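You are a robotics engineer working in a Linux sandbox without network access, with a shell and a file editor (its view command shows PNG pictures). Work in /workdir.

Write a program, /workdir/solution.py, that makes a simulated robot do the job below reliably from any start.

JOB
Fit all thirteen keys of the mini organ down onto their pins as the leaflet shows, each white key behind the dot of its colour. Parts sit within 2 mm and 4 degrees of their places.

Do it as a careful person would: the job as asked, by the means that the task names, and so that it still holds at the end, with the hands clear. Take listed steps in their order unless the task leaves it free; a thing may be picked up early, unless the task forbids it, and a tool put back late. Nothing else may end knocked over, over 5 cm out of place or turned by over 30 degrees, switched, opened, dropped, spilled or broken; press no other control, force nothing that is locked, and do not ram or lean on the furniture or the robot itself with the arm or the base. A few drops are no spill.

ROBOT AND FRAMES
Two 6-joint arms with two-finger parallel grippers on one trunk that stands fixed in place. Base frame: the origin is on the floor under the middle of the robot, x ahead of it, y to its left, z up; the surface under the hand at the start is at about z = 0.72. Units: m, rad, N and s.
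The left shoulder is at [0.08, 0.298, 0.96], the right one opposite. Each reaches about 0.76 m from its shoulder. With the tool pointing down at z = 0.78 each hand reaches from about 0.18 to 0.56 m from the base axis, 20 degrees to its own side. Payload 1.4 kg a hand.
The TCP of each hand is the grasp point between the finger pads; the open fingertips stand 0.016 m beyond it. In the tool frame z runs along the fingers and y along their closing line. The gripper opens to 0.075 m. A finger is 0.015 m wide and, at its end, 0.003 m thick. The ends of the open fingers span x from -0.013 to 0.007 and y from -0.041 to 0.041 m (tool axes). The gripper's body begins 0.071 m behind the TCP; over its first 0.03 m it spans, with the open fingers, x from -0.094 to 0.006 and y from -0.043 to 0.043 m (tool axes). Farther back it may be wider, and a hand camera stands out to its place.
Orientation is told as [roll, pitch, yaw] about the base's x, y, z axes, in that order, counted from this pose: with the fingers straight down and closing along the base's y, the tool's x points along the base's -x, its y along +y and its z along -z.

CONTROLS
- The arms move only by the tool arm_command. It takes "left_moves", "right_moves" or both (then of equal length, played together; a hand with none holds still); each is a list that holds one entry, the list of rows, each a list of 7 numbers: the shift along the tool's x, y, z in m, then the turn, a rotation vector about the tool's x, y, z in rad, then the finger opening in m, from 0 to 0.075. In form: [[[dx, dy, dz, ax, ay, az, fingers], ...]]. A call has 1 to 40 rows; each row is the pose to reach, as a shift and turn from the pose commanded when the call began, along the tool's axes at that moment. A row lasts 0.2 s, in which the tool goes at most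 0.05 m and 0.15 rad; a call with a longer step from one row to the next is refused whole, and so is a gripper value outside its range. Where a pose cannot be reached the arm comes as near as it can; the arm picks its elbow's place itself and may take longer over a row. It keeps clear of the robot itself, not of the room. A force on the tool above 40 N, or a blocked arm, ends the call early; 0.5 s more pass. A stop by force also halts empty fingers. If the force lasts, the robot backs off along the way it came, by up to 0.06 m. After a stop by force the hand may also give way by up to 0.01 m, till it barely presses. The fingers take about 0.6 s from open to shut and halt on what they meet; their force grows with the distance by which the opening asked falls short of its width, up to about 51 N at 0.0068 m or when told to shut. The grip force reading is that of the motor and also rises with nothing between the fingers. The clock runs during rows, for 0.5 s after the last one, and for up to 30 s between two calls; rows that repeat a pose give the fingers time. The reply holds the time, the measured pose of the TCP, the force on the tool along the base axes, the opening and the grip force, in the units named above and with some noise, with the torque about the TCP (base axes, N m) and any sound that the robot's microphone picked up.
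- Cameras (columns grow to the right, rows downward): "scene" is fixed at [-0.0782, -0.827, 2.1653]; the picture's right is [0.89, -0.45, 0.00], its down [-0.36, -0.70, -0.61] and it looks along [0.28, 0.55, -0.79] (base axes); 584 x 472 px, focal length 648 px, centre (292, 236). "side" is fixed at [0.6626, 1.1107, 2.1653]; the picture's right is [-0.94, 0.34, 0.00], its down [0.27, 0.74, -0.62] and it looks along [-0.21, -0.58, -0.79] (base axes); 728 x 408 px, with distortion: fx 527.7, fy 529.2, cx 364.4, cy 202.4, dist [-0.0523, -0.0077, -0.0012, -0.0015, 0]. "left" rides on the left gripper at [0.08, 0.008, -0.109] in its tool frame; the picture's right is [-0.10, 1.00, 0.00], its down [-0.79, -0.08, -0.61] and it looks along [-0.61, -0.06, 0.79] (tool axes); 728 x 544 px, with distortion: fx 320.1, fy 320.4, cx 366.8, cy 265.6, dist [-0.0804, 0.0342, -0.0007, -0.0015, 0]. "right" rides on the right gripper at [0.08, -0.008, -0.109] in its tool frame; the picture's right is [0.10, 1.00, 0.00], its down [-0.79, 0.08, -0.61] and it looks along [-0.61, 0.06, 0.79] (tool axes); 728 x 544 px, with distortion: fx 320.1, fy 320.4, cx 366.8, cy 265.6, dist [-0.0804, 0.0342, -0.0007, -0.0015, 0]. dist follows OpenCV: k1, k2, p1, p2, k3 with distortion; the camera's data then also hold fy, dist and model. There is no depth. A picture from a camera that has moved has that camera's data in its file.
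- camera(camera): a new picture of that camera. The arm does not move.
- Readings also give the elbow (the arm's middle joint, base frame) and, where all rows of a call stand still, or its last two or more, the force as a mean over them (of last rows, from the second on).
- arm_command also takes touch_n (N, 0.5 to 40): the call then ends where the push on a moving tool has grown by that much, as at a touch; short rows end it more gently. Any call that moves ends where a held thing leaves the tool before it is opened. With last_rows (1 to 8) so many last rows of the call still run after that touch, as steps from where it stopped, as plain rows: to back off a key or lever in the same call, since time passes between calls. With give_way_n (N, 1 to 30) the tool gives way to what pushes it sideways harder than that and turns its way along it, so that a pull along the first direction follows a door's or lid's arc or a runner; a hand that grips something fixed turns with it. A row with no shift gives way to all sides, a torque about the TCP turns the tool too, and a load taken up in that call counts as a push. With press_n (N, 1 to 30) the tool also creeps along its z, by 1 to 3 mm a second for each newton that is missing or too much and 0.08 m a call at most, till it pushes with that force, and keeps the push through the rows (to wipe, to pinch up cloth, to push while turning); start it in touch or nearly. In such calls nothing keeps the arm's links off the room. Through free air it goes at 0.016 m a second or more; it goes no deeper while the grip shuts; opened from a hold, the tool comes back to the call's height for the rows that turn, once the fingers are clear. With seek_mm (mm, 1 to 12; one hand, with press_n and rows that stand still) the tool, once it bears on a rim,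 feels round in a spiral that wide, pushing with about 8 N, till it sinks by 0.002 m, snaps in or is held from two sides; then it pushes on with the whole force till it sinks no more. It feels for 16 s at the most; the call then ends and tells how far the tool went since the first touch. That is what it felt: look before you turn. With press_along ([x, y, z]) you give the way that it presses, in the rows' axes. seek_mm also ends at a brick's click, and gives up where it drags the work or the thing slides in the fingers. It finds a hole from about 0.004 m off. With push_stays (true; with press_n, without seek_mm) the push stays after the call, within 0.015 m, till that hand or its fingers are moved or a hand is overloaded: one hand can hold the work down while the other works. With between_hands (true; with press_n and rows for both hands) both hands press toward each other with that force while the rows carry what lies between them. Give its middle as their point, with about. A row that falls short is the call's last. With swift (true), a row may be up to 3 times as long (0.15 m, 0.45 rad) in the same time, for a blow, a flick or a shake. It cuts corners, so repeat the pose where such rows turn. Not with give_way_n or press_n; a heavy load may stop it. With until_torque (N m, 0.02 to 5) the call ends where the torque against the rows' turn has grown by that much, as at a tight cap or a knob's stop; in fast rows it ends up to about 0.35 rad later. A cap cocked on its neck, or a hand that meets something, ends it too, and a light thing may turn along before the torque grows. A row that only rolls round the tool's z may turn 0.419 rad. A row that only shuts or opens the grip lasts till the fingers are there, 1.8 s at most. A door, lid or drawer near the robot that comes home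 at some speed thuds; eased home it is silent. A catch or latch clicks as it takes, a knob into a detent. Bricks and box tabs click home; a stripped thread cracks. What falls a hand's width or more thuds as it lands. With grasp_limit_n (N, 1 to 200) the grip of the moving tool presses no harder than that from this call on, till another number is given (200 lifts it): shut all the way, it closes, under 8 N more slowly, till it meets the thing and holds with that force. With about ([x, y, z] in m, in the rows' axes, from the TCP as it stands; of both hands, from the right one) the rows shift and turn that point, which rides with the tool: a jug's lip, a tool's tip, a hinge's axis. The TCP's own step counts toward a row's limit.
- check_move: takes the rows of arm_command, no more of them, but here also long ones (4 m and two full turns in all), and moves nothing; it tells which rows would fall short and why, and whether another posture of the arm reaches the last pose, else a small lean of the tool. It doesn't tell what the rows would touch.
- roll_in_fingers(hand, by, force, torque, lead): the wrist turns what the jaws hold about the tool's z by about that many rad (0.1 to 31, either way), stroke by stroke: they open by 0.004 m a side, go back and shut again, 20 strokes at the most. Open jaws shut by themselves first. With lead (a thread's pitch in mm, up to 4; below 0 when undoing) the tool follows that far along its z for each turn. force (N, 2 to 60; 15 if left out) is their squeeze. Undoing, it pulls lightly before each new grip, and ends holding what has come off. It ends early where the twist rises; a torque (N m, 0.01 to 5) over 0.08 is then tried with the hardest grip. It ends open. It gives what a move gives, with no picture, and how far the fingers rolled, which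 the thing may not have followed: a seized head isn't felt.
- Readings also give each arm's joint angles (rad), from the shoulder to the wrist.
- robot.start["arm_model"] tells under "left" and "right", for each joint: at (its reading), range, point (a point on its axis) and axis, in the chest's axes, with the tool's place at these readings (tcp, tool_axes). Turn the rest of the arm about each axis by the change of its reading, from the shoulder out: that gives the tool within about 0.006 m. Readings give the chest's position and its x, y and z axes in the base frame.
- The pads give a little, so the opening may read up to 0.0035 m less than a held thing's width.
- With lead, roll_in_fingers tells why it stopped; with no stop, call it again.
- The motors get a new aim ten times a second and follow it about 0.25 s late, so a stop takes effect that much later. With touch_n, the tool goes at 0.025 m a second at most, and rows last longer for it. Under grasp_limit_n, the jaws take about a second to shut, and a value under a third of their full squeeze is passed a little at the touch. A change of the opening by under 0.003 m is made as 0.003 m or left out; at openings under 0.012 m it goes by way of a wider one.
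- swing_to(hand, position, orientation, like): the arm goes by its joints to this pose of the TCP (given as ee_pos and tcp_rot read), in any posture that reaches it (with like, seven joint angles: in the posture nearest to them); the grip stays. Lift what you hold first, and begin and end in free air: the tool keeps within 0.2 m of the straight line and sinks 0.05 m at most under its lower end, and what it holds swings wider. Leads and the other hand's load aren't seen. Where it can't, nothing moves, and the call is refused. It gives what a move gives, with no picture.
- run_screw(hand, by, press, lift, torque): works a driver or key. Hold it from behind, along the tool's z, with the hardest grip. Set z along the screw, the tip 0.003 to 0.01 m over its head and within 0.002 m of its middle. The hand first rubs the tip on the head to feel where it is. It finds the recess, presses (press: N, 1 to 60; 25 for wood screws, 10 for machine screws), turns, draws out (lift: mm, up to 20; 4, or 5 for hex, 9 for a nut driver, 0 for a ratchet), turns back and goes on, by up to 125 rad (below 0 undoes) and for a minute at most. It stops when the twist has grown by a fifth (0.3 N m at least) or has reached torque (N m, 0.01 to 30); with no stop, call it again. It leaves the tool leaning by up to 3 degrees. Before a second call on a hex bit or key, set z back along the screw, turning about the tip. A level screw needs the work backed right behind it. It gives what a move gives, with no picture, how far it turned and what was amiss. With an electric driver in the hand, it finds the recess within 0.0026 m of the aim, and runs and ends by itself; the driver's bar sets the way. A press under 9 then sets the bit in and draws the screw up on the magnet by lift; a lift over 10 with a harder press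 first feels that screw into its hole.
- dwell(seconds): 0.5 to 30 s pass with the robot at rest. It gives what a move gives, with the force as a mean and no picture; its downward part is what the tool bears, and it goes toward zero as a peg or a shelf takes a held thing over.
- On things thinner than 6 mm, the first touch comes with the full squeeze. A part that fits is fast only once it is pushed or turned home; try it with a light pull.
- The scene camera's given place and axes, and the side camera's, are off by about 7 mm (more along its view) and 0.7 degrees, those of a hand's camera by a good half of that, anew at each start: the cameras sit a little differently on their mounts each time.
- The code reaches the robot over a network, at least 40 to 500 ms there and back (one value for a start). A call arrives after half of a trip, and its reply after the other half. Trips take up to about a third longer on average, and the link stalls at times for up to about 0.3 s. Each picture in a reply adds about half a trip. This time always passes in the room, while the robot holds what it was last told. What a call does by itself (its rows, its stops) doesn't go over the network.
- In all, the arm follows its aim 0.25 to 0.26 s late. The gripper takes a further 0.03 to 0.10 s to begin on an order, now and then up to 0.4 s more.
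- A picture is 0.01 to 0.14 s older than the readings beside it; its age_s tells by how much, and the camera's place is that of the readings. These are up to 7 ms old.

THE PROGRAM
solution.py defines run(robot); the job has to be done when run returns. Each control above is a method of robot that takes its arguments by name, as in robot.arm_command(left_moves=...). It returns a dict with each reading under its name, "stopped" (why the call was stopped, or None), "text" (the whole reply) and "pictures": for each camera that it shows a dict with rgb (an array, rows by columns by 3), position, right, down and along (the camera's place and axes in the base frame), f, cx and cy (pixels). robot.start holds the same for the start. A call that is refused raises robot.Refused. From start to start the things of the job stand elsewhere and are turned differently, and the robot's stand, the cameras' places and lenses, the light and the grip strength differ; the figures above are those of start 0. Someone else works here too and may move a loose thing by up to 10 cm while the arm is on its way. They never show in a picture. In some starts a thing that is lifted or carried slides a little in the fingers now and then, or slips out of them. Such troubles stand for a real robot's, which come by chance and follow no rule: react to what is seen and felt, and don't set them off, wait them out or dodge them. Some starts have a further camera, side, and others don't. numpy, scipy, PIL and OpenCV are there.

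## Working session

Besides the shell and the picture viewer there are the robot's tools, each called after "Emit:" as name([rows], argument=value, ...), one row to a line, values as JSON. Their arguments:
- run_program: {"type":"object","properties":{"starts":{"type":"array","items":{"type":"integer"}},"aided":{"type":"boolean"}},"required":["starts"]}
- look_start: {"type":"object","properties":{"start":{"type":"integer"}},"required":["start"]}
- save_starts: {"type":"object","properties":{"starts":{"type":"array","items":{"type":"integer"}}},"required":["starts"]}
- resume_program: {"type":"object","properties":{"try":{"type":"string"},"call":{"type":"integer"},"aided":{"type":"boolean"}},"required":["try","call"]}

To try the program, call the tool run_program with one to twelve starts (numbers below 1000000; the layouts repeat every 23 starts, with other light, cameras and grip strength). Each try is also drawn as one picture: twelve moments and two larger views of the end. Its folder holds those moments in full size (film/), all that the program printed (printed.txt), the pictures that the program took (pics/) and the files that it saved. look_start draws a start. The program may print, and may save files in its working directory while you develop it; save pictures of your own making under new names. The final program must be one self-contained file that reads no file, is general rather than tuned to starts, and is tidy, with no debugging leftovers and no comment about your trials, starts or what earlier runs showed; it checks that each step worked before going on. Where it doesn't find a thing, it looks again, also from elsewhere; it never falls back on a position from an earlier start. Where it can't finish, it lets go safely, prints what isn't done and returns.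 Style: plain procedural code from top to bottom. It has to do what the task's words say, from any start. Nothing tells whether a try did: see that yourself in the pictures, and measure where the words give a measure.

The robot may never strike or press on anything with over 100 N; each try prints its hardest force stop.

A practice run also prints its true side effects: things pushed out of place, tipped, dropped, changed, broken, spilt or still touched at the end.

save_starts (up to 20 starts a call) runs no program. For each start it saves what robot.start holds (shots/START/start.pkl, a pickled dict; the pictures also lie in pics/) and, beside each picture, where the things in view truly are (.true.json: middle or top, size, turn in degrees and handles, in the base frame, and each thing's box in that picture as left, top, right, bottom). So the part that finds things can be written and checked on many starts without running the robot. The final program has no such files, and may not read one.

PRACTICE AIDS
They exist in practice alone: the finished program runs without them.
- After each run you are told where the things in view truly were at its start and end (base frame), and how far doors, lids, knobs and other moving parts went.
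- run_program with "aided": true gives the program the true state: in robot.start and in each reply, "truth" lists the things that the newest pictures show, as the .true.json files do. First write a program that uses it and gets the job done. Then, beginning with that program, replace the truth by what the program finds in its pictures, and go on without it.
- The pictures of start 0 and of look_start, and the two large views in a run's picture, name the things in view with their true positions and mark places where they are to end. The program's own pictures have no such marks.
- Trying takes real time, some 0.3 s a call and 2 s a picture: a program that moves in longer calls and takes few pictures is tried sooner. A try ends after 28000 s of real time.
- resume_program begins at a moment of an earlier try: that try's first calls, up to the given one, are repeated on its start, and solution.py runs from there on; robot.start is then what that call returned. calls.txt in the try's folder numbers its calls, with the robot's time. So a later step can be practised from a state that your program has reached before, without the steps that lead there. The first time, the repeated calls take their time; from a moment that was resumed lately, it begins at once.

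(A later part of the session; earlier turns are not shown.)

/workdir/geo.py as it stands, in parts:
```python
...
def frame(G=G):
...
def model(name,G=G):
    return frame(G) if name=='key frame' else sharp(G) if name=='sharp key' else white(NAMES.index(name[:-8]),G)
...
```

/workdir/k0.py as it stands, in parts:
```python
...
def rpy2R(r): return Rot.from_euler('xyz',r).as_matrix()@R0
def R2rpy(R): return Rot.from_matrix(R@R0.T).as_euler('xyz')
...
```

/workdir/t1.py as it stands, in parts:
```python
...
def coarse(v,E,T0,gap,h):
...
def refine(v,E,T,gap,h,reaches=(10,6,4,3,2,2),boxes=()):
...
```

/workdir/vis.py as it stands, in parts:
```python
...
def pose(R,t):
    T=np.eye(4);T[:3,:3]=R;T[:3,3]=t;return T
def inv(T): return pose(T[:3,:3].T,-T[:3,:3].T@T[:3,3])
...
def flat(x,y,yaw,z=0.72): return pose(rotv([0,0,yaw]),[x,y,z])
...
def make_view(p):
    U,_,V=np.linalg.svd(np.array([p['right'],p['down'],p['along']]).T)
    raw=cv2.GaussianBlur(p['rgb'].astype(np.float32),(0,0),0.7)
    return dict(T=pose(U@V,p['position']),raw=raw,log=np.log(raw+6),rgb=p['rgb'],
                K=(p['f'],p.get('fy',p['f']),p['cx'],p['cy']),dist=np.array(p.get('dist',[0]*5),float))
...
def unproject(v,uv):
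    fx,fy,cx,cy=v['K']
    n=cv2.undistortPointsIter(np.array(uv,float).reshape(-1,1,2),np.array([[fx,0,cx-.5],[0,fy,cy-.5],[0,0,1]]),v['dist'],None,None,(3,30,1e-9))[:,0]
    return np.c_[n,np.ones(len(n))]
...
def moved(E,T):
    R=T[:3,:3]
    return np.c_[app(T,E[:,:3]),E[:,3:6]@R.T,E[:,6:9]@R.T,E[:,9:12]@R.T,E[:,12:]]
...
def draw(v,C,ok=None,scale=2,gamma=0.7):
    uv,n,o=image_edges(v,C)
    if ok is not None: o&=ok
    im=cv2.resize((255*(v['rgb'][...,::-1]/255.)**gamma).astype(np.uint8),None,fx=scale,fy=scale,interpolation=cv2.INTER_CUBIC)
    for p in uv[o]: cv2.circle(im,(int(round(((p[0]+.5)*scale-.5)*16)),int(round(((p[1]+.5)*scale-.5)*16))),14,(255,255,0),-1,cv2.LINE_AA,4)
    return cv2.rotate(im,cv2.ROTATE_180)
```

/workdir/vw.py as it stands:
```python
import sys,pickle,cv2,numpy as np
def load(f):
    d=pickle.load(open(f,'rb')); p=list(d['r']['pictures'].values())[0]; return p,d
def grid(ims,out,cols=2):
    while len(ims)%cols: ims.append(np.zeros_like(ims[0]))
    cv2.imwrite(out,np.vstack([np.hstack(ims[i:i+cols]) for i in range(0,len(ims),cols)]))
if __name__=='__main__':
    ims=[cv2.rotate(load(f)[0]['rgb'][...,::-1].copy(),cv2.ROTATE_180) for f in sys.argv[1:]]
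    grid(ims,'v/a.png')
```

```bash
cd /workdir && python3 - <<'E'
import vw,cv2,numpy as np
ims=[]
for h in ('left','right'):
  for g in (75,25,0):
    p,d=vw.load(f'runs/009_start2/{h}_g{g}.pkl')
    im=p['rgb'][190:440,120:620,::-1]
    ims.append((255*(im/255.)**0.5).astype(np.uint8))
vw.grid(ims,'v/a.png',3)
E
sed -n 9,50p runs/009_start2/log.txt | cut -c1-125; ls runs/009_start2/*.pkl
```

```text
l cmd [0.28 0.33 1.  ] [0. 0. 0.] err [ 0.5 -0.3  0.9] [ 0.    -0.007  0.005] F [-1.7, -0.8, -1.3] gap 0.0 40.6 t 19.8 
l cmd [0.395 0.232 0.79 ] [0.  0.3 0. ] err [-0.4 -0.2  0.2] [ 0.    -0.003  0.002] F [-1.1, -0.4, -0.4] gap 0.0 40.0 t 22.0 
l cmd [0.395 0.232 0.752] [0.  0.3 0. ] err [0.8 0.8 2.7] [ 0.001 -0.003  0.003] F [-1.8, -0.2, 0.3] gap 0.0 39.7 t 23.5 
l cmd [0.395 0.232 0.75 ] [0.  0.3 0. ] err [0.9 0.  2.4] [ 0.001 -0.003  0.002] F [-0.8, -0.1, 0.6] gap 0.0 39.6 t 24.8 
l cmd [0.395 0.232 0.748] [0.  0.3 0. ] err [1.4 0.  4.1] [ 0.    -0.007  0.002] F [-0.5, 0.5, -0.3] gap 0.0 40.4 t 26.1 
l cmd [0.395 0.232 0.746] [0.  0.3 0. ] err [0.6 0.3 2.7] [ 0.002 -0.005  0.001] F [-0.2, 0.6, 0.3] gap 0.0 40.0 t 27.4 
l cmd [0.395 0.232 0.744] [0.  0.3 0. ] err [0.6 1.2 2.2] [ 0.002 -0.003  0.004] F [-3.4, 0.3, 0.8] gap 0.0 40.0 t 28.6 
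l cmd [0.395 0.232 0.742] [0.  0.3 0. ] err [0.5 0.1 2.6] [ 0.002 -0.003  0.001] F [-1.2, 0.5, 1.1] gap 0.0 40.7 t 29.9 
l cmd [0.395 0.232 0.74 ] [0.  0.3 0. ] err [0.4 0.  2.5] [ 0.002 -0.002  0.   ] F [-2.9, -0.2, 1.7] gap 0.0 40.5 t 31.2 
l cmd [0.395 0.232 0.738] [0.  0.3 0. ] err [0.1 0.3 2.7] [ 0.002 -0.002  0.002] F [-1.0, -0.1, -0.1] gap 0.0 40.0 t 32.5 
l cmd [0.395 0.232 0.736] [0.  0.3 0. ] err [ 1.  -0.6  2.1] [ 0.    -0.005  0.002] F [-0.8, 0.9, 1.7] gap 0.0 40.0 t 33.8 
l cmd [0.395 0.232 0.734] [0.  0.3 0. ] err [0.8 0.3 3.8] [ 0.001 -0.005  0.003] F [-0.8, -0.4, 1.6] gap 0.0 40.5 t 35.0 
l cmd [0.395 0.232 0.732] [0.  0.3 0. ] err [0.8 0.3 5.7] [ 0.001 -0.005  0.003] F [-1.1, 0.2, 2.8] gap 0.0 40.3 t 36.3 
l cmd [0.395 0.232 0.79 ] [0.  0.3 0. ] err [-0.2 -0.1 -1.2] [0.002 0.004 0.   ] F [-0.7, 0.4, -0.4] gap 0.0 40.2 t 37.6 
l cmd [0.395 0.232 0.79 ] [0. 0. 0.] err [ 0.7 -0.2 -1.8] [-0.002  0.005 -0.002] F [1.4, 0.3, -0.4] gap 0.0 40.1 t 39.1 
l cmd [0.395 0.232 0.752] [0. 0. 0.] err [ 1.6 -0.5  2.4] [-0.003 -0.005 -0.002] F [0.0, 0.7, -0.1] gap 0.0 40.1 t 40.6 
l cmd [0.395 0.232 0.75 ] [0. 0. 0.] err [ 1.9 -0.1  2.8] [-0.003 -0.005 -0.002] F [0.4, 0.1, 0.5] gap 0.0 39.9 t 41.9 
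l cmd [0.395 0.232 0.748] [0. 0. 0.] err [ 0.7 -0.6  2.1] [-0.003 -0.001 -0.002] F [-1.1, 0.4, -0.3] gap 0.0 39.7 t 43.1 
l cmd [0.395 0.232 0.746] [0. 0. 0.] err [ 1.7 -0.9  3.6] [-0.004 -0.007 -0.002] F [0.6, 0.2, 0.5] gap 0.0 40.1 t 44.4 
l cmd [0.395 0.232 0.744] [0. 0. 0.] err [ 1.6 -0.9  3.3] [-0.003 -0.005 -0.002] F [-0.6, -0.5, 0.0] gap 0.0 40.0 t 45.8 
l cmd [0.395 0.232 0.742] [0. 0. 0.] err [ 0.7 -0.6  2.7] [-0.003 -0.003 -0.002] F [0.2, 0.4, -0.4] gap 0.0 39.4 t 47.1 
l cmd [0.395 0.232 0.74 ] [0. 0. 0.] err [ 0.4 -0.6  3.1] [-0.003 -0.003 -0.   ] F [-0.3, 0.2, 0.7] gap 0.0 39.8 t 48.3 
l cmd [0.395 0.232 0.738] [0. 0. 0.] err [ 1.1 -0.3  2. ] [-0.003 -0.005 -0.   ] F [1.1, 0.4, 1.0] gap 0.0 40.3 t 49.6 
l cmd [0.395 0.232 0.736] [0. 0. 0.] err [ 1.3 -0.4  3. ] [-0.003 -0.003 -0.   ] F [0.6, 0.0, 0.8] gap 0.0 39.4 t 50.9 
l cmd [0.395 0.232 0.734] [0. 0. 0.] err [ 1.  -1.2  1.9] [-0.003 -0.003 -0.002] F [-0.3, -0.1, 1.5] gap 0.0 39.7 t 52.1 
l cmd [0.395 0.232 0.732] [0. 0. 0.] err [ 1.1 -0.9  3.1] [-0.003 -0.003 -0.002] F [-0.1, 1.0, 1.9] gap 0.0 39.9 t 53.4 
l cmd [0.395 0.232 0.73 ] [0. 0. 0.] err [ 1.3 -1.4  5.2] [-0.003 -0.005 -0.002] F [2.2, 0.1, 1.2] gap 0.0 40.7 t 54.8 
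l cmd [0.395 0.232 0.79 ] [0. 0. 0.] err [-1.   0.6 -2. ] [-0.002  0.005  0.   ] F [1.6, -0.8, -1.0] gap 0.0 40.5 t 56.2 
l cmd [0.395 0.232 0.79 ] [ 0.  -0.3  0. ] err [-0.6  0.3 -1.6] [-0.002  0.009 -0.001] F [1.4, -0.1, 1.1] gap 0.0 40.0 t 57.6
l cmd [0.395 0.232 0.752] [ 0.  -0.3  0. ] err [0.8 0.2 1.5] [-0.004 -0.002 -0.001] F [0.8, 0.0, 0.9] gap 0.0 40.0 t 59.1 
l cmd [0.395 0.232 0.75 ] [ 0.  -0.3  0. ] err [0.7 0.  1.1] [-0.003 -0.    -0.001] F [-0.3, -0.2, 0.2] gap 0.0 40.4 t 60.4 
l cmd [0.395 0.232 0.748] [ 0.  -0.3  0. ] err [ 1.1 -0.4  2.3] [-0.003 -0.002 -0.001] F [0.4, 0.0, 0.3] gap 0.0 39.9 t 61.7 
l cmd [0.395 0.232 0.746] [ 0.  -0.3  0. ] err [ 0.8 -0.4  2.2] [-0.004 -0.    -0.001] F [-0.1, -0.3, 1.0] gap 0.0 40.3 t 63.
l cmd [0.395 0.232 0.744] [ 0.  -0.3  0. ] err [ 1.7 -0.5  1.9] [-0.004 -0.004 -0.001] F [0.4, 0.8, 0.4] gap 0.0 40.0 t 64.3 
l cmd [0.395 0.232 0.742] [ 0.  -0.3  0. ] err [ 1.6 -0.8  2.1] [-0.004 -0.002 -0.003] F [-0.4, 0.3, 0.4] gap 0.0 39.7 t 65.6
l cmd [0.395 0.232 0.74 ] [ 0.  -0.3  0. ] err [ 1.  -0.6  2. ] [-0.004 -0.002 -0.003] F [0.0, -0.1, 0.1] gap 0.0 40.2 t 66.8
l cmd [0.395 0.232 0.738] [ 0.  -0.3  0. ] err [ 1.4 -0.6  2.3] [-0.004 -0.002 -0.003] F [-0.4, 0.4, 0.2] gap 0.0 39.9 t 68.2
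l cmd [0.395 0.232 0.736] [ 0.  -0.3  0. ] err [ 1.  -0.8  1.9] [-0.004 -0.002 -0.003] F [-1.1, 0.2, -0.1] gap 0.0 40.6 t 69.
l cmd [0.395 0.232 0.734] [ 0.  -0.3  0. ] err [ 1.1 -0.5  2.6] [-0.005 -0.004 -0.001] F [0.8, -0.1, 0.8] gap 0.0 40.5 t 70.7
l cmd [0.395 0.232 0.732] [ 0.  -0.3  0. ] err [ 1.6 -0.6  3.9] [-0.004 -0.004 -0.001] F [-1.6, 0.4, 3.0] gap 0.0 39.4 t 72.0
l cmd [0.395 0.232 0.73 ] [ 0.  -0.3  0. ] err [ 1.6 -0.4  5.8] [-0.004 -0.004 -0.001] F [-2.2, 0.1, 4.4] gap 0.0 40.0 t 73.5
l cmd [0.395 0.232 0.728] [ 0.  -0.3  0. ] err [ 1.6 -0.6  7.7] [-0.004 -0.004 -0.003] F [-1.7, 0.4, 5.9] gap 0.0 40.1 t 74.7
runs/009_start2/left_g0.pkl
runs/009_start2/left_g12.pkl
runs/009_start2/left_g25.pkl
runs/009_start2/left_g50.pkl
runs/009_start2/left_g75.pkl
runs/009_start2/left_t0.pkl
runs/009_start2/left_t13.pkl
runs/009_start2/left_t3.pkl
runs/009_start2/left_t6.pkl
runs/009_start2/right_g0.pkl
runs/009_start2/right_g12.pkl
runs/009_start2/right_g25.pkl
runs/009_start2/right_g50.pkl
runs/009_start2/right_g75.pkl
runs/009_start2/right_t0.pkl
runs/009_start2/right_t3.pkl
runs/009_start2/right_t6.pkl
runs/009_start2/start.pkl
```

View /workdir/v/a.png

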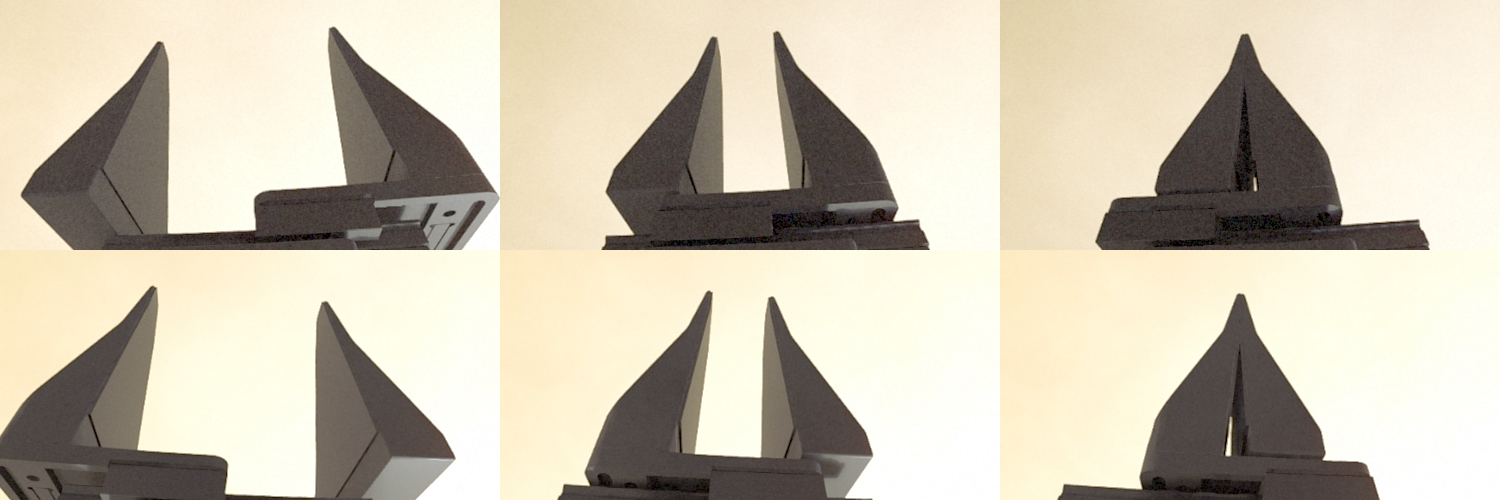

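```bash
cd /workdir && cat > t9.py <<'E'
from t1 import *
np.set_printoptions(precision=2,suppress=True,linewidth=200)
Gb,res,OB=pickle.load(open('bundle.pkl','rb'))
def tips(v,back):
    a=v['raw'].mean(2);b=back['raw'].mean(2)
    dark=np.clip(1-a/np.maximum(b,1),0,1)
    n,lab,st,_=cv2.connectedComponentsWithStats((dark>0.45).astype(np.uint8))
    out=[]
    for k in range(1,n):
        if st[k,4]<300 or st[k,1]>270: continue
        top=st[k,1];x=int(np.nonzero(lab[top]==k)[0].mean())
        w=dark[top-3:top+6,x-9:x+10];w=np.where(w>0.15,w,0);pk=w.max(1)/w.max()
        cx=(w[3:7]*np.arange(-9,10)).sum()/w[3:7].sum()
        out.append((x+cx,top+5.5-pk.sum()))
    return sorted(out)
for h in ('left','right'):
    V={g:vw.load(f'runs/009_start2/{h}_g{g}.pkl') for g in (75,50,25,12,0)}
    L=V[75][1]['last'];W={g:make_view(V[g][0]) for g in V}
    M=inv(pose(rpy2R(L[h+'_tcp_rot']),L[h+'_ee_pos']))@W[75]['T']
    obs=[]
    for g in V:
        t=tips(W[g],W[0 if g>40 else 75]);gap=V[g][1]['last'][h+'_finger_gap'];print(h,g,gap,np.array(t).ravel())
        if g>0:
            for s,uv in zip((-1,1),t): obs.append((s,gap,unproject(W[g],[uv])[0]@M[:3,:3].T))
    A=[];b=[]
    for s,gap,r in obs:
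        r=r/np.linalg.norm(r);Q=np.eye(3)-np.outer(r,r);A.append(np.c_[Q,Q[:,1]*s]);b.append(Q@(M[:3,3]-[0,s*gap/2,0]))
    A=np.vstack(A);b=np.concatenate(b);x=np.linalg.lstsq(A,b,rcond=None)[0];print('tip,half',x*1e3,'res',np.abs(A@x-b).max()*1e3)
    tip=app(inv(M),x[:3])
    E=np.vstack([moved(model(o[0],Gb),flat(*(o[1]+o[2]))) for o in OB[2] if o[0]!='sharp key'])
    for f in sorted(glob.glob(f'runs/009_start2/{h}_t*.pkl')):
        p,d=vw.load(f);v=make_view(p);T=coarse(v,E,v['T'],0,h);T,rms,fr,n=refine(v,E,T,0,h)
        print(f[-8:],'%.2f %.2f %d'%(rms,fr,n),'tip z',(app(T,tip)[2]-.72)*1e3,np.degrees(R2rpy((T@inv(M))[:3,:3])),d['last'][h+'_ee_pos'])
E
python3 t9.py
```

```text
Traceback (most recent call last):
  File "/workdir/t9.py", line 22, in <module>
    t=tips(W[g],W[0 if g>40 else 75]);gap=V[g][1]['last'][h+'_finger_gap'];print(h,g,gap,np.array(t).ravel())
  File "/workdir/t9.py", line 12, in tips
    w=dark[top-3:top+6,x-9:x+10];w=np.where(w>0.15,w,0);pk=w.max(1)/w.max()
                                                                    ~~~~~^^
ValueError: zero-size array to reduction operation maximum which has no identity
```

```bash
cd /workdir && sed -i 's/if st\[k,4\]<300 or st\[k,1\]>270: continue/if st[k,4]<300 or not 190<st[k,1]<270: continue/' t9.py && python3 t9.py
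```

```text
left 75 0.075 [279.03 231.15 452.77 216.57]
left 50 0.05 [305.92 228.63 424.59 218.55]
left 25 0.025 [333.24 226.02 396.35 220.63]
left 12 0.012 [347.59 224.8  381.6  221.84]
left 0 0.0 [364.66 222.97]
tip,half [ 6.97  0.11 14.23  1.63] res 0.10919807561368851
t_t0.pkl 0.22 0.81 431 tip z 1.6831112132843495 [-0.14 -0.44  0.21] [0.3963, 0.2306, 0.7352]
_t13.pkl 0.21 0.91 378 tip z 5.449351868467289 [ 0.25 16.36  0.43] [0.3958, 0.2323, 0.7377]
t_t3.pkl 0.23 0.81 521 tip z 1.7428679307835981 [ -0.27 -17.5    0.31] [0.3966, 0.2314, 0.7357]
t_t6.pkl 0.36 0.45 701 tip z -1.414375136672752 [  0.83 -35.05  -0.65] [0.3957, 0.2318, 0.7349]
right 75 0.075 [272.27 225.39 444.78 240.85]
right 50 0.05 [300.56 227.86 418.2  238.64]
right 25 0.025 [328.39 230.34 391.25 236.18]
right 12 0.012 [343.2  231.78 377.06 234.73]
right 0 0.0 [360.05 233.11]
tip,half [ 3.39 -2.78 13.66  1.67] res 0.22632773090601987
t_t0.pkl 0.25 0.67 144 tip z 1.280459056569816 [-0.13 -1.81  0.71] [0.4606, -0.1493, 0.7369]
t_t3.pkl 0.26 0.49 169 tip z 1.0093652374073558 [ -0.4  -18.7    0.84] [0.4601, -0.1493, 0.7351]
t_t6.pkl 0.30 0.42 193 tip z 1.027791997868177 [ -0.77 -35.98   0.77] [0.4602, -0.1501, 0.7323]
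```

```bash
cd /workdir
python3 - <<'E'
from geo import *
import vw
Gb,res,OB=pickle.load(open('bundle.pkl','rb'))
ims=[]
for f in ('runs/006_start2/left_f1.pkl','runs/006_start9/right_f2.pkl'):
    p,d=vw.load(f);v=make_view(p);s=int(f.split('start')[1].split('/')[0])
    o=[o for o in OB[s] if o[0]=='key frame'][0]
    im=draw(v,moved(frame(Gb),inv(res[f])@flat(*(o[1]+o[2]))),scale=2,gamma=0.6)
    ims.append(im[330:1000])
vw.grid(ims,'v/a.png',1)
E
```

```text
(no output)
```

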